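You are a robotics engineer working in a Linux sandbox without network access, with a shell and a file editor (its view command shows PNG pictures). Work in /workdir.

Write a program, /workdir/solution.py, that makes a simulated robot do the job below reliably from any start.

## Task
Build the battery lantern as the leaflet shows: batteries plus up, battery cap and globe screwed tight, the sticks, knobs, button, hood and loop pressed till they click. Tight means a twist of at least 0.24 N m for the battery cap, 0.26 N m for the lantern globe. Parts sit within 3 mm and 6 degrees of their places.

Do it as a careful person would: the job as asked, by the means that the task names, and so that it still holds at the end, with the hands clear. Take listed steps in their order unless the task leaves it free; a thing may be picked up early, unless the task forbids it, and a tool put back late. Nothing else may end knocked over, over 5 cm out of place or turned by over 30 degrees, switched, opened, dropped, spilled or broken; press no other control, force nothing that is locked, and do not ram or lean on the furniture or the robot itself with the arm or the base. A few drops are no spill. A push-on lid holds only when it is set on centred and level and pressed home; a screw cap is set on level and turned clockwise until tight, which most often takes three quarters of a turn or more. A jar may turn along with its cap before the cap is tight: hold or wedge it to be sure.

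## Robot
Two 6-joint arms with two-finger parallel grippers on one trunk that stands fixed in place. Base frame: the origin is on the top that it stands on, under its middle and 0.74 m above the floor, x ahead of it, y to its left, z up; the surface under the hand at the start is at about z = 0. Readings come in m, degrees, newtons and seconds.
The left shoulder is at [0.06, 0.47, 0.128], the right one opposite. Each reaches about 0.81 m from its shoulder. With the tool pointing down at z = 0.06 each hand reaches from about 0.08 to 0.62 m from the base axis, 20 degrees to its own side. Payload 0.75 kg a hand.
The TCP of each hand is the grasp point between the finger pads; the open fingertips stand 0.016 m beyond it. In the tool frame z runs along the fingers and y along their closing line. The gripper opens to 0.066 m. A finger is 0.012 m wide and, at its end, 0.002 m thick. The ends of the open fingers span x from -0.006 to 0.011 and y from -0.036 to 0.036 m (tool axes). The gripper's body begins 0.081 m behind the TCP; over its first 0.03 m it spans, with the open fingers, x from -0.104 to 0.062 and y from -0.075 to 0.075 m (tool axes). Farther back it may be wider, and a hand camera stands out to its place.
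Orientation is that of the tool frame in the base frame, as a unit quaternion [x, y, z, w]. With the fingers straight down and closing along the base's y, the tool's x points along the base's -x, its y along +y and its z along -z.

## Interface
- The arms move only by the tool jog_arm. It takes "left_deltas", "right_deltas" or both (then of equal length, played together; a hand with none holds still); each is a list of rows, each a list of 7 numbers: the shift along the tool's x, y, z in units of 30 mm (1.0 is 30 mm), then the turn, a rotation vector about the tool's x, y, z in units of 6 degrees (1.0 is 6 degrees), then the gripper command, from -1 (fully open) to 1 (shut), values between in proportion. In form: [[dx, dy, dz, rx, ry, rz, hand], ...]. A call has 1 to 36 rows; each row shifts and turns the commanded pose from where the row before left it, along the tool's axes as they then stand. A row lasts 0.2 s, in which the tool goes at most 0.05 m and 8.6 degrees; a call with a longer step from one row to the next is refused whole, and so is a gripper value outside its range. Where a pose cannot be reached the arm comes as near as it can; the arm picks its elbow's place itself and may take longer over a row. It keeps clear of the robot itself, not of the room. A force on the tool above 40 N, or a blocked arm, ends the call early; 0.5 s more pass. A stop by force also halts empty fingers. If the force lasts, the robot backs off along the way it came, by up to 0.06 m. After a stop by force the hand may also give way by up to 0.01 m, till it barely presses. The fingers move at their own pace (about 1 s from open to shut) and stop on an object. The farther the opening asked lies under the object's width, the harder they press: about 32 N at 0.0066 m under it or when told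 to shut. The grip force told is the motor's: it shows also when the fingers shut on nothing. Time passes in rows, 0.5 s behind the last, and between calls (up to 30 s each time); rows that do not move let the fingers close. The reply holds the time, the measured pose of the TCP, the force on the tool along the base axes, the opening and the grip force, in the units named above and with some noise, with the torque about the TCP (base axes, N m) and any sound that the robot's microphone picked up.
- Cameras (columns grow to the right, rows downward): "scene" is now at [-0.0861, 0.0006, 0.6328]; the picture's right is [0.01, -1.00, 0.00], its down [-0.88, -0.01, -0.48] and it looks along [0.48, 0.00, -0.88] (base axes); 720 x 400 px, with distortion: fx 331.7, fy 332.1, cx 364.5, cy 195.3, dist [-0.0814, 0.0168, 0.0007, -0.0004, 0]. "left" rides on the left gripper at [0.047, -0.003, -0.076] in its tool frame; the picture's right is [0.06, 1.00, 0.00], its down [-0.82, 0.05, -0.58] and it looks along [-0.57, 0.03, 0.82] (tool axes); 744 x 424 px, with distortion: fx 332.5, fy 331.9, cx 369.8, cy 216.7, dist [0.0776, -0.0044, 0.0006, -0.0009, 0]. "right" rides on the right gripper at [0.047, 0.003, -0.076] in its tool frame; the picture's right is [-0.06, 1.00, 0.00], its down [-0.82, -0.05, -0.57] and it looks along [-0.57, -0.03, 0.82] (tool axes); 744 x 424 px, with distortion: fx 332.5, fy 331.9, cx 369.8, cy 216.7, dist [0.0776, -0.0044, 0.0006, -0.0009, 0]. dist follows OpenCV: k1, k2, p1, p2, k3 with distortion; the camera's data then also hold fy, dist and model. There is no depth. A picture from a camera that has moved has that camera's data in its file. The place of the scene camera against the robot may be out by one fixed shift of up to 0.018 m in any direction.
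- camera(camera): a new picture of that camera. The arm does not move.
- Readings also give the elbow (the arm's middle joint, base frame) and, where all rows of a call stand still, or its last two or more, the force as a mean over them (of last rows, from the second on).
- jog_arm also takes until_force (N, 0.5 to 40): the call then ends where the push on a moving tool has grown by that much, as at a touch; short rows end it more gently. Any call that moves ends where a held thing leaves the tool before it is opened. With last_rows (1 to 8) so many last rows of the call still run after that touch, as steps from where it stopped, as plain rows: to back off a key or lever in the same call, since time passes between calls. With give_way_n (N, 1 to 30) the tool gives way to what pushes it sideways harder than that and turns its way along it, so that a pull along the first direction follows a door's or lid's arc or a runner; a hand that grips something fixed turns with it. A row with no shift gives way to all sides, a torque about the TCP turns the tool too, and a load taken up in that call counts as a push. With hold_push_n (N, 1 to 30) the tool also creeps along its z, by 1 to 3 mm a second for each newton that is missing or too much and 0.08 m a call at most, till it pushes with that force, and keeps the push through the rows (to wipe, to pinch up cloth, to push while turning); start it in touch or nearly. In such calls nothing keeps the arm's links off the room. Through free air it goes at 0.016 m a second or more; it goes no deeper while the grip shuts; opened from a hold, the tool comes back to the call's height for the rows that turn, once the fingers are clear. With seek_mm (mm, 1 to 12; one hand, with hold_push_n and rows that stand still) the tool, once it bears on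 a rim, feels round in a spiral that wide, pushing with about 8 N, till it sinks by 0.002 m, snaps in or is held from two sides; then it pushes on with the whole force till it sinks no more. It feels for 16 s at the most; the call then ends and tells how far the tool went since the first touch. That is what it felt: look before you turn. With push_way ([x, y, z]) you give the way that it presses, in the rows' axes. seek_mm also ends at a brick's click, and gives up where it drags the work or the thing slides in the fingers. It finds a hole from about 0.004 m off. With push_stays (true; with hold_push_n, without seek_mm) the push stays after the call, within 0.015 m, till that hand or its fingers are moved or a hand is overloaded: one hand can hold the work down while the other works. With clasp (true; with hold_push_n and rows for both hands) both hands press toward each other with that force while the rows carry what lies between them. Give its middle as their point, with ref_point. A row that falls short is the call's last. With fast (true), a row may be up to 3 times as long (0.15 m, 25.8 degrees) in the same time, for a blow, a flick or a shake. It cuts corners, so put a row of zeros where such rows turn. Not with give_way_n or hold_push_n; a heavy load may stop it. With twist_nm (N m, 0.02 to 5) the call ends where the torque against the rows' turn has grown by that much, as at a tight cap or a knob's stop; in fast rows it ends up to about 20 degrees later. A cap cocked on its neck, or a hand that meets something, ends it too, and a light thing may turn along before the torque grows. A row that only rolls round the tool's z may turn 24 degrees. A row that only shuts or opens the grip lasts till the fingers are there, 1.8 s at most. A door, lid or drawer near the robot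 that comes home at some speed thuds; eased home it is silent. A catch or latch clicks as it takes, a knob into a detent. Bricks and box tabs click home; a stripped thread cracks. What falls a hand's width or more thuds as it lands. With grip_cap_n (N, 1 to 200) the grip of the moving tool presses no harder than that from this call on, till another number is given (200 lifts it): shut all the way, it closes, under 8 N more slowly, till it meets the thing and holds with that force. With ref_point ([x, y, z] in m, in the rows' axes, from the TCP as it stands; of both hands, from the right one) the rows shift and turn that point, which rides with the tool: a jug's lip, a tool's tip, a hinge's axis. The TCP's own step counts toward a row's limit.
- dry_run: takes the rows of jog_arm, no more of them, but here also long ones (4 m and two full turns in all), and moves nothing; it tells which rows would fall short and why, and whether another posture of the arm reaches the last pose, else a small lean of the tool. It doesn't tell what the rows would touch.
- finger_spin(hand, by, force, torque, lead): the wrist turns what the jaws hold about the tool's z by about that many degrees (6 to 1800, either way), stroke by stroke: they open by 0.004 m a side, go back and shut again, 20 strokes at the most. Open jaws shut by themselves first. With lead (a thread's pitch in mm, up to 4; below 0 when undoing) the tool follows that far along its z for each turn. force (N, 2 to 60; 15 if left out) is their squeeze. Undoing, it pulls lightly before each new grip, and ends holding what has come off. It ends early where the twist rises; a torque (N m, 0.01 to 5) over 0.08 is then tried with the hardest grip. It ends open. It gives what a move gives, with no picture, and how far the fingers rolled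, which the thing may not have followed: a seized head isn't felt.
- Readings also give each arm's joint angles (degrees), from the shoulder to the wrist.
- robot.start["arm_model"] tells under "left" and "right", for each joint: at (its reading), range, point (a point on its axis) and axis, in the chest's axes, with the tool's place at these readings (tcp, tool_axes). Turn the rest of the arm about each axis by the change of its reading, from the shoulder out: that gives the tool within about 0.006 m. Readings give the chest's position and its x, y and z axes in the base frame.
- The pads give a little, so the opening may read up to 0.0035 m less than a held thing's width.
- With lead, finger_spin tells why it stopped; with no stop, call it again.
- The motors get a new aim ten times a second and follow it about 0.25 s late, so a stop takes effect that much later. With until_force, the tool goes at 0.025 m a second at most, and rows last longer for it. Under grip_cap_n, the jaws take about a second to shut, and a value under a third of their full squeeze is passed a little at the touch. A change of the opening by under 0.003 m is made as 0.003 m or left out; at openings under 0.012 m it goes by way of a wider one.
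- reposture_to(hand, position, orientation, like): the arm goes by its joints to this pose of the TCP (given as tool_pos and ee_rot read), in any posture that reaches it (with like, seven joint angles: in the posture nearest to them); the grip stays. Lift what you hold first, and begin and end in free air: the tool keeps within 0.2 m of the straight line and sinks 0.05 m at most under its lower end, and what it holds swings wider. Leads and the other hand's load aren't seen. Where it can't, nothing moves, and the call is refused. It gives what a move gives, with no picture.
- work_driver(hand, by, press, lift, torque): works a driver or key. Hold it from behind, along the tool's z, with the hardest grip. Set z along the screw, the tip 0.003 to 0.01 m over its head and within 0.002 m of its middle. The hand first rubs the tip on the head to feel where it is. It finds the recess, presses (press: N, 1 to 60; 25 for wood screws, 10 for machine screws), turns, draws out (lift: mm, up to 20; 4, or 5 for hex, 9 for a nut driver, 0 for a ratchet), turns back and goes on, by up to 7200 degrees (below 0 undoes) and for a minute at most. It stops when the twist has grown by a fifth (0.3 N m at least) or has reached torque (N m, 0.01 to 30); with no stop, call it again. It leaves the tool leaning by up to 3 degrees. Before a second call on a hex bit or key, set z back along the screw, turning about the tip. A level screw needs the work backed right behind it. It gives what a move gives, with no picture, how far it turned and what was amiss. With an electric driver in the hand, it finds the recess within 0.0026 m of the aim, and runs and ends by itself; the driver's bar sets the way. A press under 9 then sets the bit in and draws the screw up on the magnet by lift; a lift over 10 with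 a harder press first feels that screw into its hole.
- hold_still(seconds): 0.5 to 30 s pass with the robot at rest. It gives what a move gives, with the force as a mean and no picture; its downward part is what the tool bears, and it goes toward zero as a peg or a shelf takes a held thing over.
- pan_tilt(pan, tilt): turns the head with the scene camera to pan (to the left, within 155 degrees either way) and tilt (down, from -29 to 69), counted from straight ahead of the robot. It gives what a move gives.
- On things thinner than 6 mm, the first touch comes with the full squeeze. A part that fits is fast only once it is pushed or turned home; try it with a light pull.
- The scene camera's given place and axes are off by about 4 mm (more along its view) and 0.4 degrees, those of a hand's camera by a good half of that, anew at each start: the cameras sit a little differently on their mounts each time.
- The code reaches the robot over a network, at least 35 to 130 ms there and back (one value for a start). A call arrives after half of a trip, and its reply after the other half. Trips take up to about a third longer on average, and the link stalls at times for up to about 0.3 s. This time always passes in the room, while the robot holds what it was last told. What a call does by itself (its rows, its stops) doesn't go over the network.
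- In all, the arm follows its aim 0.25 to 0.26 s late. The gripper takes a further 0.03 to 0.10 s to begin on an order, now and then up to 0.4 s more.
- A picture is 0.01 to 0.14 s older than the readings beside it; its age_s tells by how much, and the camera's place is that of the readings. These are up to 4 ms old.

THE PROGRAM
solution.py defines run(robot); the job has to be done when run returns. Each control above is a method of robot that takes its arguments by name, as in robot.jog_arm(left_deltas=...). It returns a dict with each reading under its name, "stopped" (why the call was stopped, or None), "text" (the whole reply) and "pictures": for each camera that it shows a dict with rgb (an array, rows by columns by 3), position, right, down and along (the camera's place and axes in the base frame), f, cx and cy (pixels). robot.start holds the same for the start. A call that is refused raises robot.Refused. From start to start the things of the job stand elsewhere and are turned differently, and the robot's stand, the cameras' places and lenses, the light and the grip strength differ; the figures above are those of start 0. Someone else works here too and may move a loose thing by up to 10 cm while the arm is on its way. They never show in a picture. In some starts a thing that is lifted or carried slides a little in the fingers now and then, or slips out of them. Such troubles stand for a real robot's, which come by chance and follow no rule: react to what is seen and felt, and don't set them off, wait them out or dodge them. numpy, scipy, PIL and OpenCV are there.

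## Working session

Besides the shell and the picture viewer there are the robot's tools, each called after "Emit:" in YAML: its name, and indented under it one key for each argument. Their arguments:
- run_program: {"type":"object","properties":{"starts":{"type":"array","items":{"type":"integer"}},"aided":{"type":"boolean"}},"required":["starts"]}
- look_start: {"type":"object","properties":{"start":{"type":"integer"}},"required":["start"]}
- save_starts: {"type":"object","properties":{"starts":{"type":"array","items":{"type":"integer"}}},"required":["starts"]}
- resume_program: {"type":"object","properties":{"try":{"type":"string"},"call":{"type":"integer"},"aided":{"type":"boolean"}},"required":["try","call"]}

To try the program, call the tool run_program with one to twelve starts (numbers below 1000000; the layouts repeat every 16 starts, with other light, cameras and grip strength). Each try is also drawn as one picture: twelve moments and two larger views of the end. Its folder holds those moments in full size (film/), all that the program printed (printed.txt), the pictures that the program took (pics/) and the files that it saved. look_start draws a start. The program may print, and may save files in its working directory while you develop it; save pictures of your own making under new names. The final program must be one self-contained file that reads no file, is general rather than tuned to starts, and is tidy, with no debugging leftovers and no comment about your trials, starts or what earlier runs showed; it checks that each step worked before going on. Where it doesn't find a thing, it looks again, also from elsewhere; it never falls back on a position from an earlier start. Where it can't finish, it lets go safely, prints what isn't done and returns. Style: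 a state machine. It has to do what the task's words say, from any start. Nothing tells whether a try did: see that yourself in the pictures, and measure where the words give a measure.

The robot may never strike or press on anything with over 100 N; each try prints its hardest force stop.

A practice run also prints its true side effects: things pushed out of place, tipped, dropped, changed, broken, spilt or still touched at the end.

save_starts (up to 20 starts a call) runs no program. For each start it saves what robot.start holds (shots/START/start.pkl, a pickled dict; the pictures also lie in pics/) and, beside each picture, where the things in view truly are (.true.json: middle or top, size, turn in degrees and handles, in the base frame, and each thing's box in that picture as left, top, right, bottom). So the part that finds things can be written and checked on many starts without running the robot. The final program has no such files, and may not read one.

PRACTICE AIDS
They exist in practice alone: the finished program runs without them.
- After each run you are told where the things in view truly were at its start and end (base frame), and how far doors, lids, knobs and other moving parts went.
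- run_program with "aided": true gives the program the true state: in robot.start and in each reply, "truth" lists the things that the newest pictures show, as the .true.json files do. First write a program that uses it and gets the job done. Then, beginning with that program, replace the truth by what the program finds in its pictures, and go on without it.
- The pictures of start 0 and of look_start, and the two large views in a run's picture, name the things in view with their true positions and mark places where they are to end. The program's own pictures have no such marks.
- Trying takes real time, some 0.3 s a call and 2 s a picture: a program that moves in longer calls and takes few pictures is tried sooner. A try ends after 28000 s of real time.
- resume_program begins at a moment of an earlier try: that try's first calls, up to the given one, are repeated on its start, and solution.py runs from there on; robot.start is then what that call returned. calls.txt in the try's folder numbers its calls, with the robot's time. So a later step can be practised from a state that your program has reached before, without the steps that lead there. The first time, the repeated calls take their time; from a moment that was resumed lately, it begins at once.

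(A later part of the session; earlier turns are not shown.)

```bash
cd /workdir && cat src/h_scene.py src/i_plan.py
```

```text
# ---------------------------------------------------------------- the table

def rod(start, end, radius):
    return Shape().tube(0, radius / MM, 0, np.linalg.norm(end - start) / MM).placed(pose(swing(UP, unit(end - start)), start))


def body_screens(arms, looking=None):
    """The solids of the robot that may hide the table; of the arm that looks, only its base."""
    screens = rod(0 * UP, 0.02 * UP, 0.064) + rod(0 * UP, MAST_TOP, 0.036)
    for arm in arms:
        floor = arm.chain.shoulder * [1, 1, 0]
        screens += rod(floor - 0.01 * UP, floor + 0.015 * UP, 0.112) + rod(floor, floor + 0.17 * UP, 0.08)
        screens += rod(floor + [0, 0, 0.03], floor + [-0.22, 0, 0.03], 0.075)
        if arm is not looking:
            elbow, wrist, tool = arm.chain.links(arm.joints)
            screens += rod(arm.chain.shoulder, elbow, 0.06) + rod(elbow, wrist, 0.06)
            screens += Shape().hull(hand_points(0.066) / MM, -10).placed(tool)
    return screens


MAST_TOP = np.array([-0.2, 0, 0.5])
LEAFLET = np.array([(0, 0), (0.08, 0.27), (0.19, 0)])
NEST_BOARD = (np.array([0.0, 0]), (0.075, 0.065), 0.006)
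RACK_BOARD = (np.array([-0.022, 0]), (0.046, 0.08), 0.01)


class Table:
    """What is known of the things on the table. The frames of fitted parts are relative to the foot."""

    def __init__(self, arms):
        self.arms = arms
        self.foot = self.rack = None
        self.leaflets, self.clutter = [], []
        self.loose, self.fitted, self.phantoms = [], [], []

    def has(self, kind):
        return [part for part in self.fitted if part.kind is kind]

    def frame_of(self, kind):
        return self.foot if kind is FOOT else self.foot @ self.has(kind)[-1].frame

    def lantern_shape(self, origin):
        """The lantern as far as it is built, in the axes of a frame."""
        foot = inverse(origin) @ self.foot
        shape = Shape().join(foot_shape(bare=not self.has(CAP)), foot)
        for part in self.fitted:
            shape.join(part.kind.shape, foot @ part.frame, edges=part.kind is not BATTERY or not self.has(CAP))
        return shape

    def shift(self, shift):
        """Moves all that the head has seen, once the place of its camera is better known."""
        self.foot, self.rack = (frame if frame is None else shifted(frame, shift) for frame in (self.foot, self.rack))
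        self.leaflets = [(shifted(frame, shift), half) for frame, half in self.leaflets]
        self.clutter = [(middle + shift, radius) for middle, radius in self.clutter]
        for part in self.loose:
            part.frame = shifted(part.frame, shift)

    def boards(self):
        """Frame, half size and height of the boards that things can stand on."""
        return [(frame @ pose(None, [*middle, 0]), half, height)
                for frame, (middle, half, height) in ((self.foot, NEST_BOARD), (self.rack, RACK_BOARD)) if frame is not None]

    def floor(self, point):
        return max([0] + [height for frame, half, height in self.boards() if (abs(apply(inverse(frame), point)[:2]) < half).all()])

    def blocks(self, but=None):
        neck = self.foot @ pose(None, [*NECK * MM, 0])
        blocks = [Block(self.foot, 0.011, 0, 0.0195, (0.045, 0.033)), Block(neck, 0.029, 0, 0.042), Block(neck, 0.025, 0, 0.054),
                  Block(np.eye(4), 0.06, 0, 0.03), Block(pose(swing(UP, unit(MAST_TOP))), 0.04, 0, 0.7)]
        blocks += [Block(frame, 0, 0, height, half) for frame, half, height in self.boards()]
        blocks += [Block(frame @ pose(turn([0, 0.3, 0]), [0.025, 0, 0]), 0, 0, 0.29, (0.03, half + 0.006)) for frame, half in self.leaflets]
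        blocks += [Block(pose(None, middle), radius, 0, 0.036) for middle, radius in self.clutter]
        if self.rack is not None:
            blocks += [Block(self.rack @ pose(None, [*np.array(at) * MM, 0]), radius, 0, height)
                       for places, radius, height in ((HOLDERS, 0.009, 0.02), (WELLS, 0.011, 0.032)) for at in places]
        for arm in self.arms:
            base = pose(None, arm.chain.shoulder * [1, 1, 0])
            blocks += [Block(base, 0.08, 0, 0.17), Block(base, 0.105, 0, 0.012)]
        for kind, frame in [(part.kind, self.foot @ part.frame) for part in self.fitted] + [(part.kind, part.frame) for part in self.loose if part is not but]:
            blocks += [Block(frame, *section) for section in kind.profile]
        return blocks

    def screens(self):
        """The solids of the leaflets and the lantern."""
        screens = []
        for frame, half in self.leaflets:
            screens += Shape().hull([np.array([x, y, z]) / MM for x, z in LEAFLET for y in (-half, half)], -4).placed(frame)
        for part in self.fitted:
            for radius, low, high in part.kind.profile / MM:
                screens += Shape().tube(0, radius, low, high, skin=-4).placed(self.foot @ part.frame)
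        return screens

    def chart(self, view, looking=None, **window):
        """A view's chart without the robot and the fixed things."""
        chart = Chart(view, view.screens + body_screens(self.arms, looking) + self.screens(), **window)
        chart.blank(FOOT.sketch, self.foot, 3)
        if self.rack is not None:
            chart.blank(RACK.sketch[len(HOLDERS):], self.rack)
        return chart

    def furnish(self, view):
        """Finds the leaflets, the rack and the sticks in it."""
        chart = self.chart(view)
        self.leaflets = list(chart.leaflets())
        for rack in chart.candidates(RACK)[:1]:
            if rack.score > 0.45:
                self.rack = rack.frame
                self.loose = [Part(STICK, rack.frame @ pose(None, np.array([*at, 11]) * MM)) for at in HOLDERS]

    def lacking(self, kind):
        return kind.count - sum(part.kind is kind for part in self.loose + self.fitted)

    def grounded(self, part, eye):
        """The part moved along the line of sight onto the board that it stands on."""
        way = (eye - part.middle) / (eye[2] - part.middle[2])
        part.frame = shifted(part.frame, way * self.floor(part.middle + way * 0.005))
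        return part

    def track(self, chart, slack, but=None):
        """Follows the known parts in a chart and blanks them; returns those that should show and do not."""
        gone = []
        for part in sorted(self.loose, key=lambda part: (-part.middle[2], -part.kind.radius)):
            if part is not but:
                seen = chart.match(part.kind, part.frame, 0.014)
                if seen.score > 0.5 and np.linalg.norm(seen.middle - part.middle) > slack:
                    part.frame = seen.frame
                if seen.score < 0.3 and chart.shows(part) > 0.8:
                    gone.append(part)
                else:
                    chart.blank(part.kind.sketch, seen.frame if seen.score > 0.3 else part.frame)
        return gone

    def discover(self, chart, phantoms, weakest):
        """Adds the parts that are lacking and show in a chart: the plain ones first, and the large before the small."""
        for least in (0.62, weakest):
            for kind in KINDS:
                for part in chart.candidates(kind, self.lacking(kind)) if self.lacking(kind) > 0 else []:
                    if self.lacking(kind) > 0 and min(part.score, chart.match(kind, part.frame, 0.004).score) > least and not any(
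                            other.kind is kind and np.linalg.norm(other.middle - part.middle) < 0.025 for other in phantoms):
                        chart.blank(kind.sketch, part.frame)
                        self.loose.append(self.grounded(part, chart.eye))

    def survey(self, view):
        """Brings everything up to date from the head's view."""
        chart = self.chart(view)
        chart.crop()
        gone = self.track(chart, 0.009)
        self.loose = [part for part in self.loose if part not in gone]
        self.discover(chart, self.phantoms, 0.4)
        self.clutter = [(middle, radius) for middle, radius in chart.spots()
                        if all(np.linalg.norm((part.middle - middle)[:2]) > radius + part.kind.radius + 0.015 for part in self.loose)]

    def reject(self, part):
        """Forgets a part that a close look did not find; its troubles count how often that happened there."""
        self.loose.remove(part)
        part.troubles = 1 + sum(other.kind is part.kind and np.linalg.norm(other.middle - part.middle) < 0.025 for other in self.phantoms)
        self.phantoms.append(part)

    def solids(self, but=None):
        return [solid for part in self.loose if part is not but for solid in part.kind.shape.placed(part.frame)]

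    def confirm(self, part, view, arm):
        """Sets a part's frame by its edges in a hand's view; tells whether it is there."""
        chart = self.chart(view, arm, middle=part.middle, half=(0.24, 0.24))
        self.track(chart, 0, part)
        view.screens = view.screens + self.solids(part)
        twins = [other.middle for other in self.loose if other.kind is part.kind and other is not part]
        fits = [Fit(part.kind.shape, view, part.frame, resting_spread(part, 8), search=25)]
        for seen in chart.candidates(part.kind)[:2]:
            if seen.score > 0.34 and all(np.linalg.norm(seen.middle - middle) > 0.02 for middle in twins):
                fits.append(Fit(part.kind.shape, view, self.grounded(seen, view.eye).frame, resting_spread(seen, 3)))
        best = max(fits, key=lambda fit: fit.quality)
        if part.kind is BATTERY and abs(best.frame[2, 2]) < 0.7:
            reversed_part = Part(BATTERY, best.frame @ pose(turn([np.pi, 0, 0]), UP * 0.036))
            best = max(best, Fit(BATTERY.shape, view, reversed_part.frame, resting_spread(reversed_part, 3)), key=lambda fit: fit.quality)
        if best.quality > part.kind.sharpness:
            part.frame = best.frame
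        return best.quality > part.kind.sharpness


def resting_spread(part, across):
    """How far a part may be from where it is thought to rest."""
    return spread([across, across, 1.5], [8, 8, 10] if part.kind is LOOP else [1, 1, 10] if part.lying else [0.4, 0.4, 20])

# ---------------------------------------------------------------- planning

class Step:
    """A step of the leaflet. The seats are on a base, as they end up. Over its seat, a part can pass sideways at the
    height `clear`, has found its way in under the height `home`, and is let go or fastened from the height `proud`.
    A part that hides its seat is held aside by `peek` for the last look."""

    def __init__(self, kind, base, places, height, fastening, clear, home, proud, peek=0):
        self.kind, self.base, self.fastening = kind, base, fastening
        self.seats = [pose(None, np.array([*place, height]) * MM) for place in places]
        self.clear, self.home, self.proud, self.peek = clear * MM, home * MM, proud * MM, peek * MM
        self.turns = spins(2 if kind is LOOP else 36)


AXIS = [(0, 0)]
STEPS = [*(Step(knob, FOOT, [PINS[knob.name]], 20, "click", 10, 7.5, 1.5) for knob in KNOBS),
         Step(BATTERY, FOOT, TUBES, 20, "drop", 34, 12, 4),
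         Step(CAP, FOOT, [NECK], 46, "screw", 25, 10, 7),
         Step(RING, CAP, AXIS, 28.5, "hook", 16, 16, 16),
         Step(STICK, CAP, SOCKETS, 36.5, "click", 9.5, 7.3, 4.5),
         Step(REFLECTOR, CAP, AXIS, 95, "drop", 8, 4, 0),
         Step(GLOBE, CAP, AXIS, 37, "screw", 79, 10.5, 7),
         Step(HOOD, GLOBE, AXIS, 82, "click", 6, 3.5, 1.2, peek=90),
         Step(LOOP, HOOD, AXIS, 28.5, "click", 8.5, 5, 1.2)]
HANDOVER_COST = 3


def openings(kind):
    """The hand's opening to take a part, and to let go of it on the lantern."""
    return min(kind.width + 0.014, 0.066), kind.width + 0.007


def grasps_of(kind):
    return np.array([kind.grasp(pitch) for pitch in kind.pitches])


def sight_costs(kind):
    """What each pitch costs at the lantern, where the camera must see the seat and not look straight along a slender part."""
    pitches = kind.pitches / DEG
    return (np.maximum(-10 - pitches, 0) / 12) ** 2 + 3 * (kind.level > 4 * kind.radius) * (abs(pitches - 27) < 9)


def table_grasps(kind, frames, count=36):
    """For each frame and pitch, the tool frames that take a part resting there, with the fingers closing level."""
    sideways = np.cross(UP, frames[:, :3, 2])
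    if np.linalg.norm(sideways[0]) < 0.7:
        return frames[:, None, None] @ spins(count) @ grasps_of(kind)[:, None]
    rolls = [pose(turn(UP * (heading(way @ frame[:3, :3]) - np.pi / 2))) for frame, way in zip(frames, sideways)]
    return (frames @ rolls)[:, None, None] @ spins(2) @ grasps_of(kind)[:, None]


def seat_costs(arm, step, seat, blocks):
    tools = shifted(seat, UP * step.proud) @ step.turns @ grasps_of(step.kind)[:, None]
    return efforts(arm, tools, openings(step.kind)[1], blocks, step.clear - step.proud + 0.012).min(1) + sight_costs(step.kind)


def next_seat(table, step):
    """The free seat that would be hardest to fill last."""
    base = table.frame_of(step.base)
    taken = [(table.foot @ part.frame)[:3, 3] for part in table.has(step.kind)]
    seats = [pose(table.foot[:3, :3], (base @ seat)[:3, 3]) for seat in step.seats]
    free = [seat for seat in seats if all(np.linalg.norm(seat[:3, 3] - place) > 0.01 for place in taken)]

    def hardness(seat):
        blocks = table.blocks() + [Block(other, *section) for other in free if other is not seat for section in step.kind.profile]
        return min(seat_costs(arm, step, seat, blocks).min() for arm in table.arms)

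    return max(free, key=hardness) if len(free) > 1 else free[0]


def free_spots(table, part, near, count=10):
    """Places on the bare table with room for a part, spread out and as near as can be to some points."""
    spots = np.array([(x, y, 0) for x in np.arange(0, 0.5, 0.02) for y in np.arange(-0.5, 0.5, 0.02)])
    size = max(part.kind.radius, part.kind.height / 2)
    spare = clearance(spots[:, None] + 0.004 * UP, table.blocks(part), 0.1)[:, 0] - size
    costs = np.max([np.linalg.norm((spots - point)[:, :2], axis=1) for point in near], 0) + 2 * np.maximum(0.04 - spare, 0)
    costs[(spare < 0.012) | (np.linalg.norm(spots, axis=1) < 0.11)] = np.inf
    chosen = []
    while len(chosen) < count and np.isfinite(costs.min()):
        chosen.append(spots[costs.argmin()])
        costs[np.linalg.norm(spots - chosen[-1], axis=1) < 0.045] = np.inf
    return chosen


def table_rests(kind, spots):
    """Arrays of frames in which a part can be left at some spots: first standing, if it is steady, and then lying."""
    if kind not in (STICK, LOOP):
        yield np.array([pose(None, spot) for spot in spots])
    for rest in [rest for rest, _ in kind.rests if abs(rest[2, 2]) < 0.5]:
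        lying = spins(12) @ shifted(rest, -apply(rest, kind.middle) * [1, 1, 0])
        yield np.concatenate([pose(None, spot) @ lying for spot in spots[:6]])


def laying_tools(kind, held, rests, lean):
    """The tool frames that hold a part on the table in some rests, or leaning from them by an angle."""
    squared = held @ pose(turn(UP * (heading(held[1, :3]) - np.pi / 2)))
    frames = rests[:, None] @ spins(24 if rests[0, 2, 2] > 0.5 else 2) @ pose(turn([0, lean, 0]))
    frames[..., 2, 3] -= (frames[..., 2, :3] @ kind.points.T).min(-1) + frames[..., 2, 3] if lean else 0
    return (frames @ inverse(squared)).reshape(-1, 4, 4)


class Move:
    """A way to take a part: the arm, its tool's frame in the part's frame, and where the part is put down for a new grip, if at all."""

    def __init__(self, arm, grasp, stop, cost):
        self.arm, self.grasp, self.stop, self.cost = arm, grasp, stop, cost


def moves(table, step, part, seat, count=16):
    """The ways to bring a part to its seat, or to a better place on the table, the best first."""
    kind, blocks = part.kind, table.blocks(part)
    frame = shifted(part.frame, UP * max(0, table.floor(part.middle) - apply(part.frame, kind.points)[:, 2].min()) * (kind is not LOOP))
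    for higher in (0, 2.5 * MM, 5 * MM):
        tools = table_grasps(kind, shifted(frame, UP * higher)[None])[0]
        taking = np.array([efforts(arm, tools, openings(kind)[0], blocks, 0.05) for arm in table.arms])
        if np.isfinite(taking.min()):
            break
    onward = np.array([seat_costs(arm, step, seat, blocks) for arm in table.arms])
    stops = np.full(onward.shape, None)
    handover = HANDOVER_COST * (1 + part.moves) ** 2
    if not (taking.min(2) + onward).min() < taking.min() + onward.min() + handover:
        shoulders = [arm.chain.shoulder for arm in table.arms]
        for rests in list(table_rests(kind, free_spots(table, part, shoulders + [seat[:3, 3]])))[:1 if frame[2, 2] > 0.7 and kind is not LOOP else 2]:
            there = np.array([efforts(arm, table_grasps(kind, rests, 12), openings(kind)[0], blocks, 0.05).min(2) for arm in table.arms])
            via = there + (there + onward[:, None]).min((0, 2))[:, None] + handover + 2 * (rests[0, 2, 2] < 0.5)
            for index in zip(*np.nonzero(via.min(1) < onward)):
                stops[index], onward[index] = rests[via.argmin(1)[index]], via.min(1)[index]
    costs = taking + onward[..., None]
    order = zip(*np.unravel_index(np.argsort(costs, axis=None)[:count], costs.shape))
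    return [Move(table.arms[side], inverse(frame) @ tools[pitch, spin], stops[side, pitch], costs[side, pitch, spin])
            for side, pitch, spin in order if np.isfinite(costs[side, pitch, spin])]
```

```bash
cd /workdir && cat src/f_calibrate.py src/g_detect.py exp/dbg.py exp/x1.py ed.py lg.sh ck.py build.py
```

```text
# ---------------------------------------------------------------- calibration

def spins(count):
    """Frames turned about z in even steps."""
    return np.array([pose(turn(UP * 2 * np.pi * index / count)) for index in range(count)])


def viewing_tools(arm, point, distances, pitches, count=24, aside=28 * DEG):
    """Tool frames from which the hand's camera has a point well in view, beside the fingers."""
    sight = np.array([-np.sin(aside), 0, np.cos(aside)])
    tools = [pose(rotation, -rotation @ (arm.mount[:3, 3] + distance * sight))
             for rotation in (turn([0, pitch * DEG, 0]) @ DOWN for pitch in pitches) for distance in distances]
    return (pose(None, point) @ spins(count)[:, None] @ np.array(tools)).reshape(-1, 4, 4)


FLAW_SIZES = np.r_[[0.03] * 6, [0.015] * 3]
SIGHTING_NOISE = np.r_[[0.35 * MM] * 3, [0.13 * DEG] * 3]


def calibration_postures(arm, foot, blocks, count=7):
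    """The postures from which pictures of the foot tell most about the arm's flaws, in a short order."""
    joints = arm.joints_for(viewing_tools(arm, foot[:3, 3] + 0.02 * UP, (0.19, 0.24, 0.29), (-45, -25, 0, 20, 35), 12))
    joints = joints[comfortable(arm, joints)]
    joints = joints[room(arm, joints, hand_points(0.066), blocks) > 0.039]
    back = np.linalg.inv(arm.tool_at(joints, arm.flaws)) @ foot
    slopes = np.array([[change_between(frame, foot) for frame in arm.tool_at(joints, arm.flaws + step * 1e-4) @ back]
                       for step in np.diag(FLAW_SIZES)]).transpose(1, 2, 0) / 1e-4
    slopes = np.concatenate([slopes, np.tile(np.eye(6)[:, [0, 1, 5]] * 0.02, (len(joints), 1, 1))], 2) / SIGHTING_NOISE[:, None]
    gains, known, chosen = slopes.transpose(0, 2, 1) @ slopes, np.eye(12), []
    for _ in range(count):
        chosen.append(np.linalg.slogdet(known + gains)[1].argmax())
        known = known + gains[chosen[-1]]
        gains[chosen[-1]] = 0
    order = [joints[index] for index in chosen]
    order.sort(key=lambda posture: posture[5] - posture[0])
    return order if abs(order[0] - arm.joints)[5] < abs(order[-1] - arm.joints)[5] else order[::-1]


def fit_mount(arm, views):
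    """Places the camera on the hand by the outlines of the open fingers."""
    for view in views:
        view.frame, view.screens = np.eye(4), []
    fit = Fit(finger_shape(66), views, inverse(arm.told_mount), spread(3, 0.25), scales=(12, 9, 6, 4, 3, 2, 1, 1))
    if fit.quality > 0.3:
        arm.mount = inverse(fit.frame)


def fit_flaws(sightings, guess):
    """Sets the arms' flaws from sightings {arm: [(motor angles, the foot in the camera's frame)]}; returns the foot's frame."""
    def foot_of(values):
        return nudged(guess, np.r_[values[:2], 0, 0, 0, values[2]])

    def misses(values):
        found = [values[:3] / [0.03, 0.03, 0.1], values[3:4] / 0.01]
        for (arm, seen), flaws in zip(sightings.items(), values[4:].reshape(-1, 9)):
            found.append(flaws / FLAW_SIZES)
            if seen:
                motors, frames = (np.array(column) for column in zip(*seen))
                frames[:, :3, 3] *= 1 + values[3]
                found += [change_between(frame, foot_of(values)) / SIGHTING_NOISE for frame in arm.tool_at(motors, flaws) @ arm.mount @ frames]
        return np.concatenate(found)

    result = least_squares(misses, np.r_[np.zeros(4), *(arm.flaws for arm in sightings)], x_scale=0.01, loss="soft_l1", f_scale=2)
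    for arm, flaws in zip(sightings, result.x[4:].reshape(-1, 9)):
        arm.flaws = flaws
    return foot_of(result.x)

# ---------------------------------------------------------------- finding things

class Part:
    """A part with its frame, and how well that explained the picture it was found in."""

    def __init__(self, kind, frame, score=1.0):
        self.kind, self.frame, self.score = kind, frame, score
        self.moves = self.troubles = 0

    @property
    def middle(self):
        return apply(self.frame, self.kind.middle)

    @property
    def lying(self):
        return abs(self.frame[2, 2]) < 0.7

    def turned(self, angle):
        """The part's frame turned about the vertical through its middle."""
        return pose(turn(UP * angle), self.middle) @ shifted(self.frame, -self.middle)


class Chart:
    """A view projected onto the table, as tones that tell how each cell differs from the table's wood."""

    CELL = 2 * MM

    def __init__(self, view, screens, middle=(0.28, 0.03), half=(0.42, 0.83)):
        self.eye, self.corner = view.eye, np.subtract(middle[:2], half)
        rows, columns = 6 * (np.array(half) / self.CELL / 3).astype(int)
        grid = np.dstack([*np.mgrid[:rows, :columns], np.zeros((rows, columns))]) * self.CELL + [*self.corner, 0]
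        coarse = grid[1::3, 1::3]
        sight = unit(coarse - view.eye)
        shown = view.inside(view.project(coarse), 6) & (sight @ view.frame[:3, 2] > 0.5) & (sight[..., 2] < -0.38)
        shown[shown] = ~hidden(coarse[shown], view.eye, screens)
        self.shown = cv2.erode(shown.repeat(3, 0).repeat(3, 1).astype(np.uint8), np.ones((3, 3))) > 0
        blurred = cv2.GaussianBlur(view.image, (0, 0), max(0.01, 0.16 / view.eye[2] - 0.25))
        logs = np.log(cv2.remap(blurred, view.project(grid).astype(np.float32), None, cv2.INTER_LINEAR) + 12)
        tones = logs @ np.array([[1, 0, 0], [-1, 1, 0.5], [0, -1, 0]], np.float32)
        wood = self.shown & (tones[..., 0] > 0.08) & (tones[..., 1] > 0.18) & (tones[..., 2] > 2.1)
        if wood.any():
            tones -= np.median(tones[wood], 0)
        wood = (self.shown & (abs(tones) < [0.1, 0.15, 0.15]).all(-1)).astype(np.float32)
        sums = cv2.blur(np.dstack([tones * wood[..., None], wood]), (131, 131))
        self.plain = np.dstack([tones - sums[..., :3] / (sums[..., 3:] + 0.02), np.ones_like(wood)]) * self.shown[..., None]
        self.energy = np.dstack([(self.plain[..., :3] ** 2).sum(-1), ~self.shown])

    def cells(self, points):
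        """The row and column in which points show."""
        flat = self.eye[:2] + (points[..., :2] - self.eye[:2]) * self.eye[2] / np.maximum(self.eye[2] - points[..., 2:], 0.03)
        return (flat - self.corner) / self.CELL

    def place(self, cell, height):
        """The point at a height that shows in a cell."""
        return self.eye + (np.r_[np.array(cell) * self.CELL + self.corner, 0] - self.eye) * (1 - height / self.eye[2])

    def shows(self, part):
        """The share of a part that is in view."""
        cells = self.cells(apply(part.frame, part.kind.points)).round().astype(int)
        within = ((cells >= 0) & (cells < self.shown.shape)).all(1)
        return self.shown[tuple(cells[within].T)].sum() / len(cells)

    def blank(self, sketch, frame, grow=1):
        """Takes the cells that a thing explains out of the search."""
        mask = np.zeros(self.shown.shape, np.uint8)
        for _, points in sketch:
            cv2.fillConvexPoly(mask, cv2.convexHull(self.cells(apply(frame, points)).round().astype(np.int32)[:, ::-1].copy()), 1)
        self.drop(np.nonzero(cv2.dilate(mask, np.ones((2 * grow + 1,) * 2))))

    def drop(self, mask):
        self.shown[mask], self.plain[mask], self.energy[mask] = False, 0, (0, 1)

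    def likeness(self, tone):
        tone = np.array(TONES[tone], np.float32)
        distance = self.energy[..., 0] - cv2.transform(self.plain, np.r_[2 * tone, 0][None]) + tone @ tone
        return np.maximum(1 - distance / (0.6 * tone @ tone), 0)

    def regions(self, mask, bridge, trim, area):
        """The outlines on the table of a mask's large regions, with small holes bridged and thin parts trimmed."""
        mask = cv2.morphologyEx(mask.astype(np.uint8), cv2.MORPH_CLOSE, np.ones((bridge, bridge)))
        solid = cv2.drawContours(mask, cv2.findContours(mask, cv2.RETR_EXTERNAL, cv2.CHAIN_APPROX_SIMPLE)[0], -1, 1, cv2.FILLED)
        outlines = cv2.findContours(cv2.morphologyEx(solid, cv2.MORPH_OPEN, np.ones((trim, trim))), cv2.RETR_EXTERNAL, cv2.CHAIN_APPROX_NONE)[0]
        return [(outline[:, 0, ::-1] * self.CELL + self.corner).astype(np.float32)
                for outline in outlines if cv2.contourArea(outline) * self.CELL ** 2 > area]

    def within(self, outline):
        """The cells inside the convex hull of some points on the table."""
        cells = ((outline - self.corner) / self.CELL).round().astype(np.int32)[:, ::-1].copy()
        return cv2.fillConvexPoly(np.zeros(self.shown.shape, np.uint8), cv2.convexHull(cells), 1) > 0

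    def crop(self):
        """Takes all that lies off the wooden top out of the search."""
        woods = self.regions(self.shown & (self.energy[..., 0] < 0.02), 3, 9, 0.004)
        if woods:
            self.drop(~self.within(np.vstack(woods)))

    def leaflets(self):
        """The frames of the standing leaflets, at the middle of their lower edge with x pointing behind it, and their half widths."""
        for outline in self.regions(self.likeness("paper") > 0.75, 5, 15, 0.012):
            if np.median(self.plain[self.within(outline) & self.shown, 2]) < 0.125:
                continue
            corners = cv2.approxPolyDP(cv2.convexHull(outline), 0.006, True)[:, 0].astype(float)
            edges = [(end - start, (start + end) / 2) for start, end in zip(corners, np.roll(corners, -1, 0))]
            along, middle = max(edges, key=lambda edge: -edge[0][1] - 2 * abs(edge[0][0]))
            if middle[0] > 0.2:
                yield pose(turn(UP * (heading(along) + np.pi / 2)), [*middle, 0]), np.linalg.norm(along) / 2

    def spots(self):
        """The middles and radii of the small things that nothing explains."""
        for outline in self.regions(self.energy[..., 0] > 0.1, 3, 3, 0.0001):
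            middle, radius = cv2.minEnclosingCircle(outline)
            if radius < 0.04:
                yield self.place((middle - self.corner) / self.CELL, 0.02) * [1, 1, 0], radius

    def draw(self, kind, frame):
        """The tones that a part would show, the cells it would cover, and the corner cell of both."""
        level = apply(inverse(frame), self.eye)[2]
        patches = sorted(kind.sketch, key=lambda patch: -abs(patch[1][:, 2].mean() - level))
        outlines = [self.cells(apply(frame, points)) for _, points in patches]
        corner = np.vstack(outlines).min(0).astype(int) - 5
        size = np.vstack(outlines).max(0).astype(int) + 7 - corner
        canvas = np.zeros((*(3 * size), 4), np.float32)
        for (tone, _), outline in zip(patches, outlines):
            polygon = cv2.convexHull((3 * (outline - corner) + 1).round().astype(np.int32)[:, ::-1].copy())
            cv2.fillConvexPoly(canvas, polygon, (*TONES[tone], 1))
        canvas = cv2.GaussianBlur(cv2.resize(canvas, size[::-1].tolist(), interpolation=cv2.INTER_AREA), (3, 3), 0.7)
        return canvas[..., :3], canvas[..., 3], corner

    def match(self, kind, frame, reach):
        """Moves a part over the table to where it explains most of what is seen in and around it."""
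        if not self.shows(Part(kind, frame)):
            return Part(kind, frame, 0)
        tones, cover, corner = self.draw(kind, frame)
        reach = int(reach / self.CELL)
        low, high = corner - reach, corner + cover.shape + reach
        window = np.s_[max(low[0], 0):high[0], max(low[1], 0):high[1]]
        border = [*zip(np.maximum(-low, 0), np.maximum(high - self.shown.shape, 0)), (0, 0)]
        square = (tones ** 2).sum(-1)
        around = 2 * cv2.dilate(cover, np.ones((7, 7))) - cv2.dilate(cover, np.ones((3, 3)))
        gain = cv2.matchTemplate(np.pad(self.plain[window], border), np.dstack([2 * tones, -square]), cv2.TM_CCORR)
        total = cv2.matchTemplate(np.pad(self.energy[window] - np.float32([0, 1]), border) + np.float32([0, 1]),
                                  np.dstack([around, 0.4 * square]), cv2.TM_CCORR)
        scores = gain / (total + 0.03 * square.sum())
        best = np.array(np.unravel_index(scores.argmax(), scores.shape))
        shift = (best - reach) * self.CELL * (1 - apply(frame, kind.middle)[2] / self.eye[2])
        return Part(kind, shifted(frame, [*shift, 0]), float(scores.max()))

    def seeds(self, kind, count):
        """For each clear tone of a part, the cells that look most like a patch of that tone and of its size."""
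        size = (0.008 if kind is LOOP else kind.radius) / self.CELL / 2
        for tone in dict.fromkeys(tone for tone, _ in kind.sketch if np.linalg.norm(TONES[tone]) > 0.2):
            likeness = cv2.resize(self.likeness(tone), None, fx=0.5, fy=0.5, interpolation=cv2.INTER_AREA)
            response = cv2.GaussianBlur(likeness, (0, 0), 0.8 * size) - cv2.GaussianBlur(likeness, (0, 0), 1.7 * size)
            peaks = np.argwhere((response > 0.015) & (response == cv2.dilate(response, np.ones((5, 5)))))
            yield from 2 * peaks[np.argsort(-response[tuple(peaks.T)])[:count]] + 0.5

    def fitting(self, kind, cell):
        """The likeliest rest of a part that shows in a cell."""
        found = []
        for rest, doubt in kind.rests:
            turns = 12 if kind in (FOOT, RACK, LOOP) or abs(rest[2, 2]) < 0.5 else 4 if kind is CAP else 1
            middle = apply(rest, kind.middle)
            spot = pose(None, self.place(cell, middle[2]) * [1, 1, 0])
            frames = spot @ spins(turns) @ shifted(rest, -middle * [1, 1, 0])
            best = max((self.match(kind, frame, 0.008 + 0.2 * kind.height) for frame in frames), key=lambda part: part.score)
            for step in (12, 6, 3) if best.score > 0.3 and turns == 12 else ():
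                best = max([best] + [self.match(kind, best.turned(way * step * DEG), 0.004) for way in (-1, 1)], key=lambda part: part.score)
            best.score -= doubt
            found.append(best)
            if best.score > 0.75:
                break
        return max(found, key=lambda part: part.score)

    def candidates(self, kind, count=1):
        """Parts of a kind at the likeliest cells, the best first; the search ends once enough of them are beyond doubt."""
        found = []
        for cell in self.seeds(kind, 3 + 3 * kind.count):
            part = self.fitting(kind, cell)
            twins = [other for other in found if np.linalg.norm(other.middle - part.middle) < 0.012]
            if all(other.score < part.score for other in twins):
                found = [other for other in found if other not in twins] + [part]
            if sum(other.score > 0.68 for other in found) >= count:
                break
        return sorted(found, key=lambda part: -part.score)
import pickle,time,sys,types,os
np.set_printoptions(suppress=True,precision=2,linewidth=200)
LOG=open('log.txt','w',buffering=1)
def show(x): return np.round(np.asarray(x)*[1e3,1e3,1e3,57.296,57.296,57.296],1)
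def note(*a): print('  ',*[round(float(x),4 if abs(x)<.1 else 2) if isinstance(x,(float,np.floating)) else x for x in a],file=LOG)
NC=[0]; VIEWS=[]
class Spy:
    def __init__(s,r): s.r=r; s.start=r.start; s.Refused=r.Refused
    def __getattr__(s,n):
        def f(**a):
            r=getattr(s.r,n)(**a); NC[0]+=1
            extra=[l for l in r['text'].split('\n') if l and not l.startswith(('t:','left_','right_','chest','head','stops so','left joints','right joints'))]
            if extra and n!='camera' and (n!='dry_run' or 'short' in r['text']): print('   >>',NC[0],n,' | '.join(extra)[:260],file=LOG)
            return r
        return f
_look=Arm.look
def look(self):
    v=_look(self); VIEWS.append(dict(call=NC[0],side=self.side,frame=v.frame,tool=v.tool,width=self.width)); print('   [pic',NC[0],']',file=LOG); return v
Arm.look=look
_print=print
def print(*a,**k):
    _print(*a,**k)
    if 'file' not in k: _print('!!',*a,file=LOG)
def dump(job,state):
    t=job.table; P=lambda p:None if p is None else (p.kind.name,p.frame,p.score,p.moves,p.troubles)
    d=dict(state=state.__name__,arms=[{k:v for k,v in a.__dict__.items() if k not in('link','chain')} for a in job.arms],
      table=dict(foot=t.foot,rack=t.rack,leaflets=t.leaflets,clutter=t.clutter),lists={k:[P(p) for p in getattr(t,k)] for k in('loose','fitted','phantoms')},
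      job={k:v for k,v in job.__dict__.items() if k not in('link','arms','table','arm','step','part','move','resume')},clicks=job.link.clicks,arm=job.arms.index(job.arm),
      step=job.step and STEPS.index(job.step),part=P(job.part),pi=t.loose.index(job.part) if job.part in t.loose else None,
      move=job.move and (job.arms.index(job.move.arm),job.move.grasp,job.move.stop,job.move.cost),call=NC[0])
    CK[NC[0]]=pickle.dumps(d); pickle.dump((CK,VIEWS),open('ck.pkl','wb'))
CK={}
def trace(job,state):
    print(f'{NC[0]} t={job.link.state["t"]:.0f} cpu={time.process_time():.0f} {state.__name__} {job.step.kind.name if job.step else ""}',file=LOG); dump(job,state)
    if STOP and STOP(job,state): raise SystemExit
STOP=None
def restore(robot,path,call):
    d=pickle.loads(pickle.load(open(path,'rb'))[0][call]); st=pickle.load(open('/workdir/shots/0/start.pkl','rb')); real=robot.start
    robot.start={**st,**{k:v for k,v in real.items() if k!='pictures'}}; job=Job(robot); K={k.name:k for k in KINDS}; NC[0]=call
    def P(p):
        if p is None: return None
        q=Part(K[p[0]],p[1],p[2]); q.moves,q.troubles=p[3:]; return q
    for a,x in zip(job.arms,d['arms']): a.__dict__.update(x)
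    job.table.__dict__.update(d['table']); job.__dict__.update(d['job']); job.link.clicks=d['clicks']
    for k,v in d['lists'].items(): setattr(job.table,k,[P(p) for p in v])
    job.arm=job.arms[d['arm']]; job.step=None if d['step'] is None else STEPS[d['step']]; job.part=P(d['part']) if d['pi'] is None else job.table.loose[d['pi']]
    job.move=d['move'] and Move(job.arms[d['move'][0]],*d['move'][1:]); job.resume=job.survey
    return job,getattr(job,d['state'])
def run(robot):
    robot=Spy(robot); job,state=restore(robot,*RESUME) if RESUME else (Job(robot),None)
    try: job.run(state)
    except SystemExit: pass
    except Exception:
        import traceback; traceback.print_exc(file=LOG); _print(traceback.format_exc()[-600:])
RESUME=None
RESUME=('/workdir/runs/024_start17/ck.pkl',51)
def insert(self):
    arm, step, bottom = self.arm, self.step, self.held[:3, 3]
    rng=np.random.default_rng(1); E=step.entry
    def st(tag): note(tag, show(change_between(arm.tool @ self.held, self.goal @ self.held)), arm.read("force"))
    def check():
        arm.rise(0.013-self.depth()); v=arm.look(); self.see_held(v); self.goal=follower(self.goal@self.held,seat)@self.goal
    seat=self.goal@self.held
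    for k in range(18):
        off=np.r_[rng.normal(0,0.6*MM,2),0]
        arm.settle(shifted(self.place_of(E+2.5*MM),off),0.6*MM,1*MM,bottom,tries=3); st(f'A{k} hover')
        arm.slide(shifted(self.place_of(E-1*MM),off),0.3,touching=True); st('   1')
        arm.press(shifted(self.place_of(self.depth()-1.5*MM),off),-2*UP,bottom); st('   2')
        arm.press(shifted(self.place_of(self.depth()-2*MM),off),-2*UP,bottom); st('   3')
        arm.rise(E+3*MM-self.depth())
        if k%6==5: check()
    for k in range(8):
        off=circle(1.5*MM,0,8)[k]
        arm.settle(shifted(self.place_of(E+2.5*MM),off),0.6*MM,1*MM,bottom,tries=3); st(f'B{k} hover')
        arm.slide(shifted(self.place_of(E-1*MM),off),0.3,touching=True); st('   1')
        arm.press(shifted(self.place_of(self.depth()-1*MM),off),-2*UP,bottom); st('   2')
        base=arm.aim.copy(); J=arm.chain.jacobian(arm.joints)[:2,3:5]
        for r in (1.5,2.5,3.5):
            aims=[base+np.r_[0,0,0,np.linalg.solve(J,p[:2]),0] for p in circle(r*MM,0,8)]
            arm.send(aims+[base],1); st(f'   r{r}')
            arm.press(shifted(self.place_of(self.depth()-1*MM),off),-2*UP,bottom); st('     p'); base=arm.aim.copy()
            if self.depth()<E-2*MM: break
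        check()
    for k in range(6):
        off=circle(1.5*MM,0,6)[k]
        arm.settle(shifted(self.place_of(E+2.5*MM),off),0.6*MM,1*MM,bottom,tries=3); st(f'C{k} hover')
        t=self.link.state['t']
        self.link.call('jog_arm',left_deltas=[[0]*6+[1]]*3,hold_push_n=7,seek_mm=4,push_way=(arm.read_tool[:3,:3].T@-UP).tolist()); st(f'   seek {self.link.state["t"]-t:.1f}s')
        if self.link.clicks: break
        arm.forget(); check()
    raise SystemExit
Job.insert=insert
def sub(f,a,b,n=1):
    f='/workdir/src/'+f if '/' not in f else f
    s=open(f).read(); assert a in s,(f,a); open(f,'w').write(s.replace(a,b) if n==0 else s.replace(a,b,n))
def between(f,a,b,new):
    f='/workdir/src/'+f if '/' not in f else f
    s=open(f).read(); i=s.index(a); j=s.index(b,i+1) if b else len(s); open(f,'w').write(s[:i]+new+s[j:])
#!/bin/bash
# lg.sh RUN [from-pattern]: compact log
cut -c1-170 runs/$1/log.txt | grep -v '\[pic' | grep -v ' survey \| choose \| inspect \| release ' | sed -n "/${2:-.}/,\$p"
import pickle,types,numpy as np,glob,os,sys,json,cv2
from lib import *
def load(run,call=None):
    CK,V=pickle.load(open(f'/workdir/runs/{run}/ck.pkl','rb'))
    call=max(CK) if call is None else max(c for c in CK if c<=call)
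    d=pickle.loads(CK[call]); st=pickle.load(open('/workdir/shots/0/start.pkl','rb'))
    robot=types.SimpleNamespace(start=st,Refused=Exception); job=Job(robot); K={k.name:k for k in KINDS}
    def P(p):
        if p is None: return None
        q=Part(K[p[0]],p[1],p[2]); q.moves,q.troubles=p[3:5]; return q
    for a,x in zip(job.arms,d['arms']): a.__dict__.update(x)
    job.table.__dict__.update(d['table']); job.__dict__.update(d['job'])
    for k,v in d['lists'].items(): setattr(job.table,k,[P(p) for p in v])
    job.arm=job.arms[d['arm']]; job.step=None if d['step'] is None else STEPS[d['step']]; job.part=P(d['part']) if d['pi'] is None else job.table.loose[d['pi']]
    job.move=d['move'] and Move(job.arms[d['move'][0]],*d['move'][1:]); job.state=d['state']; job.call=call
    return job,V
def picfile(run,call):
    """the file of the picture taken by a call"""
    lines=[l.split() for l in open(f'/workdir/runs/{run}/calls.txt')]
    cams=[int(l[0]) for l in lines if l[-1]=='camera']
    fs=sorted(glob.glob(f'/workdir/runs/{run}/pics/*.png'),key=lambda f:int(os.path.basename(f).split('_')[0]))[3:]
    return fs[cams.index(call)]
def view_of(run,call,V=None):
    f=picfile(run,call); j=json.load(open(f[:-4]+'.json')); j['rgb']=cv2.imread(f)[...,::-1]; v=View(j)
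    for x in V or []:
        if x['call']==call: v.frame,v.tool=x['frame'],x['tool']; v.screens=finger_screens(x['width'],v.tool); v.opening=x['width']
    return v
def pics(run,calls,out='/workdir/tmp/m.png',cols=2,scale=0.7,box=None):
    ims=[cv2.imread(picfile(run,c)) for c in calls]
    ims=[(255*(i/255.)**0.7).astype(np.uint8) for i in ims]
    if box: ims=[i[box[1]:box[3],box[0]:box[2]] for i in ims]
    montage(ims,out,cols,scale)
import glob,sys
parts=[open(f).read() for f in sorted(glob.glob('/workdir/src/*.py'))]
for f in sys.argv[1:]: parts.append(open(f).read())
open('/workdir/solution.py','w').write('\n'.join(p.rstrip('\n')+'\n' for p in parts))
```

```bash
cd /workdir; ls runs; ./lg.sh 025_start17 | head -90
```

```text
002_start1
003_start0
004_start0
005_start0
006_start0
006_start4
007_start4
008_start4
009_start0
010_start0
011_start0
012_start0
013_start0
014_start0
015_start0
016_start0
017_start0
018_start0
019_start16
019_start17
019_start18
019_start19
019_start20
019_start21
019_start22
019_start23
020_start24
020_start25
020_start26
020_start27
020_start28
020_start29
020_start30
020_start31
021_start21
022_start17
022_start18
022_start23
022_start25
022_start26
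022_start27
022_start28
022_start30
023_start16
024_start16
024_start17
024_start18
024_start19
025_start17
51 t=131 cpu=1 insert black knob
   A0 hover [ 0.6 -0.2  9.5  0.2  0.   0.1] [ 1.4 -1.2 -0.2]
      1 [ 0.4 -0.1  7.6 -0.1  0.   0.2] [ 1.  -2.6 -0.4]
      2 [-0.2  0.7  5.7 -0.   0.1  0.2] [-0.2 -0.9  0.6]
      3 [-0.3  0.6  4.6 -0.1  0.2  0.2] [ 0.5 -1.  -0.3]
   A1 hover [ 1.1 -0.9 11.5  0.1 -0.1  0.1] [-0.9  2.  -0.1]
      1 [ 1.  -3.3 11.6 -0.4 -0.1  0.2] [0.4 1.1 7.2]
      2 [ 1.1 -3.7 11.6 -0.7 -0.1  0.2] [ 1.8 -1.9  8.2]
      3 [ 1.1 -3.7 11.6 -0.7 -0.1  0.2] [ 0.4 -1.1 10.1]
   A2 hover [ 0.2  0.5 11.5 -0.   0.1  0.1] [-1.2  0.2  0.7]
      1 [-0.1  2.4  5.   0.2  0.1  0.1] [-0.8  0.8 -0.5]
      2 [ 0.4  1.6  2.9  0.1 -0.1  0.2] [-1.4  0.8  2.6]
      3 [ 0.4  1.6  2.8  0.  -0.   0.2] [-0.6  1.3  5.6]
   A3 hover [-1.4 -0.2 12.7  0.  -0.  -0.3] [ 0.4 -0.2 -0.5]
      1 [-0.4 -1.6 11.6 -0.5 -0.2 -0.3] [-0.4 -1.6  6.1]
      2 [-0.5 -1.1 11.5 -0.4 -0.3 -0.3] [ 0.3 -1.2  4.9]
      3 [-0.5 -1.1 11.5 -0.4 -0.3 -0.3] [-0.6 -0.6  5.3]
   A4 hover [-0.8 -0.1 11.6 -0.   0.1  0.3] [-0.6  0.2  0.3]
      1 [ 0.5 -0.5  9.2 -0.2 -0.   0.3] [-0.3  0.8  1. ]
      2 [0.1 0.7 7.3 0.3 0.1 0.2] [-1.1  0.1 -0.1]
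      3 [0.3 0.2 5.8 0.2 0.1 0.2] [-0.7  0.1  0.4]
   A5 hover [ 0.7  0.1 14.  -0.5 -0.1  0.1] [ 0.7 -1.5 -0.4]
      1 [ 0.7 -0.1  9.5 -0.3 -0.1 -0. ] [ 0.4 -1.3  0. ]
      2 [ 0.6  0.4  9.5 -0.1  0.   0.2] [-0.4  0.3 -0.2]
      3 [ 0.6  0.6  9.2 -0.  -0.1  0.1] [ 0.9 -0.2 -0.6]
   held 0.87 48 [ 0.2  0.  -0.2 -0.   0.1 -0.3]
   A6 hover [-1.9  0.3 11.2  0.1  0.2  0.1] [ 0.   0.5 -0.4]
      1 [-0.  -0.   9.3 -0.2 -0.2 -0. ] [0.2 0.8 0. ]
      2 [-0.1  0.1  8.6 -0.2 -0.2  0.2] [ 1.  -1.1  1.5]
      3 [-0.1  0.   8.2 -0.3 -0.1  0.2] [ 0.4 -1.1  0.5]
   A7 hover [ 0.2  0.2 11.1 -0.4 -0.2 -0. ] [ 0.4 -2.7 -0.1]
      1 [-0.4 -0.6 10.5 -0.6 -0.1  0.2] [-0.2 -0.4 -0.2]
      2 [-0.6  0.4 10.4 -0.3 -0.1  0.2] [ 0.2 -0.8 -0.3]
      3 [-0.7  0.6 10.2 -0.3 -0.   0.2] [-0.1 -0.2 -0.3]
   A8 hover [ 0.1 -0.4  9.4 -0.  -0.   0.1] [ 0.  -0.8  0.6]
      1 [ 0.2 -0.1  9.3 -0.  -0.  -0. ] [-0.2  1.1 -0.2]
      2 [-0.2 -0.4  9.2 -0.1  0.   0.2] [-0.9  1.4  0.2]
      3 [-0.2 -0.1  8.5 -0.1  0.   0.2] [0.  0.1 1.3]
   A9 hover [-0.7  0.2 11.2 -0.1  0.1  0.2] [-0.5  1.  -1. ]
      1 [-0.1 -0.8 10.7 -0.2 -0.1  0.1] [ 0.6  0.9 -0.5]
      2 [-0.5 -0.9 10.6 -0.3 -0.   0.2] [ 0.1 -0.7  1.6]
      3 [-0.5 -0.8 10.4 -0.3 -0.   0.2] [-0.6 -1.4  0.6]
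   A10 hover [-0.3  0.3 10.2  0.   0.1  0.1] [ 0.9  0.1 -0.4]
      1 [ 0.2 -1.  10.4 -0.2 -0.2  0.1] [-0.9  0.9 -0.4]
      2 [-0.3 -1.1 10.3 -0.3 -0.   0.2] [ 0.5 -0.1  0.2]
      3 [-0.3 -1.1 10.1 -0.3 -0.   0.2] [-0.3 -1.4  0.7]
   A11 hover [ 1.  -0.1 10.4 -0.2 -0.1 -0.1] [ 1.1 -1.3  0.2]
      1 [ 0.4  0.5  9.8  0.   0.1 -0.1] [-0.5 -0.4 -0.9]
      2 [ 0.5  1.2  8.2 -0.  -0.   0.2] [-0.3 -1.8  0.7]
      3 [ 0.5  1.1  7.9 -0.  -0.   0.2] [ 0.1 -1.5  1.5]
   held 0.89 48 [ 0.   0.   0.  -0.  -0.  -0.3]
   A12 hover [-1.6 -1.4 11.9 -0.1 -0.  -0.3] [-0.1 -0.1 -0.6]
      1 [-1.2 -2.9 11.7 -0.4 -0.1 -0.3] [0.5 1.1 2.2]
      2 [-1.3 -2.9 11.7 -0.4 -0.  -0.3] [0.1 0.2 4.1]
      3 [-1.3 -2.9 11.7 -0.4 -0.  -0.3] [-0.5  0.2  4.6]
   A13 hover [ 0.1  0.3 10.5  0.2 -0.1 -0.3] [-0.2  1.2 -0.1]
      1 [-0.3 -0.5 10.1 -0.  -0.1 -0.1] [0.6 1.6 3.2]
      2 [-0.6  0.4  6.6 -0.2  0.1 -0.1] [ 0.5 -1.4  0.2]
      3 [-0.7  0.6  3.4  0.1  0.1 -0.1] [0.1 0.3 2.6]
   A14 hover [-0.3  0.2 12.4  0.1  0.1 -0.1] [ 0.3  0.5 -0.7]
      1 [-0.5 -0.2  8.9 -0.2  0.  -0.1] [ 1.1 -0.5  1.4]
      2 [-1.   0.3  6.5 -0.3  0.2  0. ] [ 1.3 -1.   0.2]
      3 [-1.   0.1  5.7 -0.5  0.   0. ] [ 0.9 -1.6  0.2]
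   A15 hover [ 1.8 -1.6 12.  -0.2  0.   0.2] [-0.8  1.7  0.4]
      1 [ 2.1 -2.7 11.6 -0.5 -0.1  0.2] [-0.2  1.2  3.9]
      2 [ 2.1 -2.7 11.6 -0.5 -0.1  0.2] [ 1.3 -1.9  7. ]
      3 [ 2.1 -2.7 11.6 -0.5 -0.1  0.2] [ 0.1 -0.5  8. ]
   A16 hover [-0.9  2.4  9.6  0.5  0.   0.1] [-0.7  0.6 -0.1]
      1 [-0.5  0.9  9.8  0.   0.   0.2] [-0.5  0.6  2. ]
      2 [-0.3  0.4  9.  -0.2  0.   0.3] [-0.2  0.   1.3]
      3 [-0.4  0.5  8.3 -0.2  0.   0.3] [0.5 0.2 1.4]
   A17 hover [ 0.  -0.4 10.2 -0.1 -0.   0.2] [-0.4 -1.2  0. ]
      1 [ 0.3  0.9  7.7 -0.   0.2  0. ] [-1.   2.3 -0.7]
      2 [-0.1  0.   7.  -0.3  0.1  0.2] [-0.2 -0.4 -0.6]
      3 [-0.1 -0.1  6.8 -0.3  0.1  0.2] [-0.5 -0.1  0. ]
   held 0.85 48 [ 0.   0.  -0.  -0.   0.3 -0.2]
   B0 hover [ 0.7 -1.8 11.6 -0.5  0.1 -0.1] [ 0.1 -1.2 -0.6]
      1 [ 0.8  0.7  9.3  0.1 -0.  -0.3] [-1.7  0.2  1. ]
      2 [ 0.2  1.2  7.9  0.3  0.1 -0.2] [-0.6  0.1  1. ]
      r1.5 [ 0.3  0.9  6.   0.1 -0.  -0.1] [-0.1  1.2  0.3]
        p [ 0.4  0.9  4.3  0.1 -0.  -0.1] [-0.3  1.   0.8]
   held 0.86 48 [-0. -0.  0.  0.  0.  0.]
   B1 hover [ 1.5  1.7 10.8  0.1 -0.  -0. ] [ 0.8  0.7 -0.9]
      1 [ 0.7  1.3  9.8 -0.1  0.1  0. ] [ 0.5 -0.9  0.4]
      2 [ 0.8  1.2  9.8 -0.2 -0.  -0.1] [ 0.2 -0.5  2.2]
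      r1.5 [ 0.5  1.7  9.6  0.   0.1 -0.2] [-0.5  0.5  0.6]
        p [ 0.5  1.8  9.5  0.1  0.1 -0.2] [-0.1  0.9  1.2]
      r2.5 [-0.8  1.   9.   0.   0.1 -0.2] [-0.6 -0.5  0.4]
        p [-0.8  1.1  8.9  0.   0.1 -0.2] [ 0.3 -0.7  0.9]
      r3.5 [ 0.5  0.8  7.5  0.  -0.1 -0.3] [-0.6  1.4  0.9]
```

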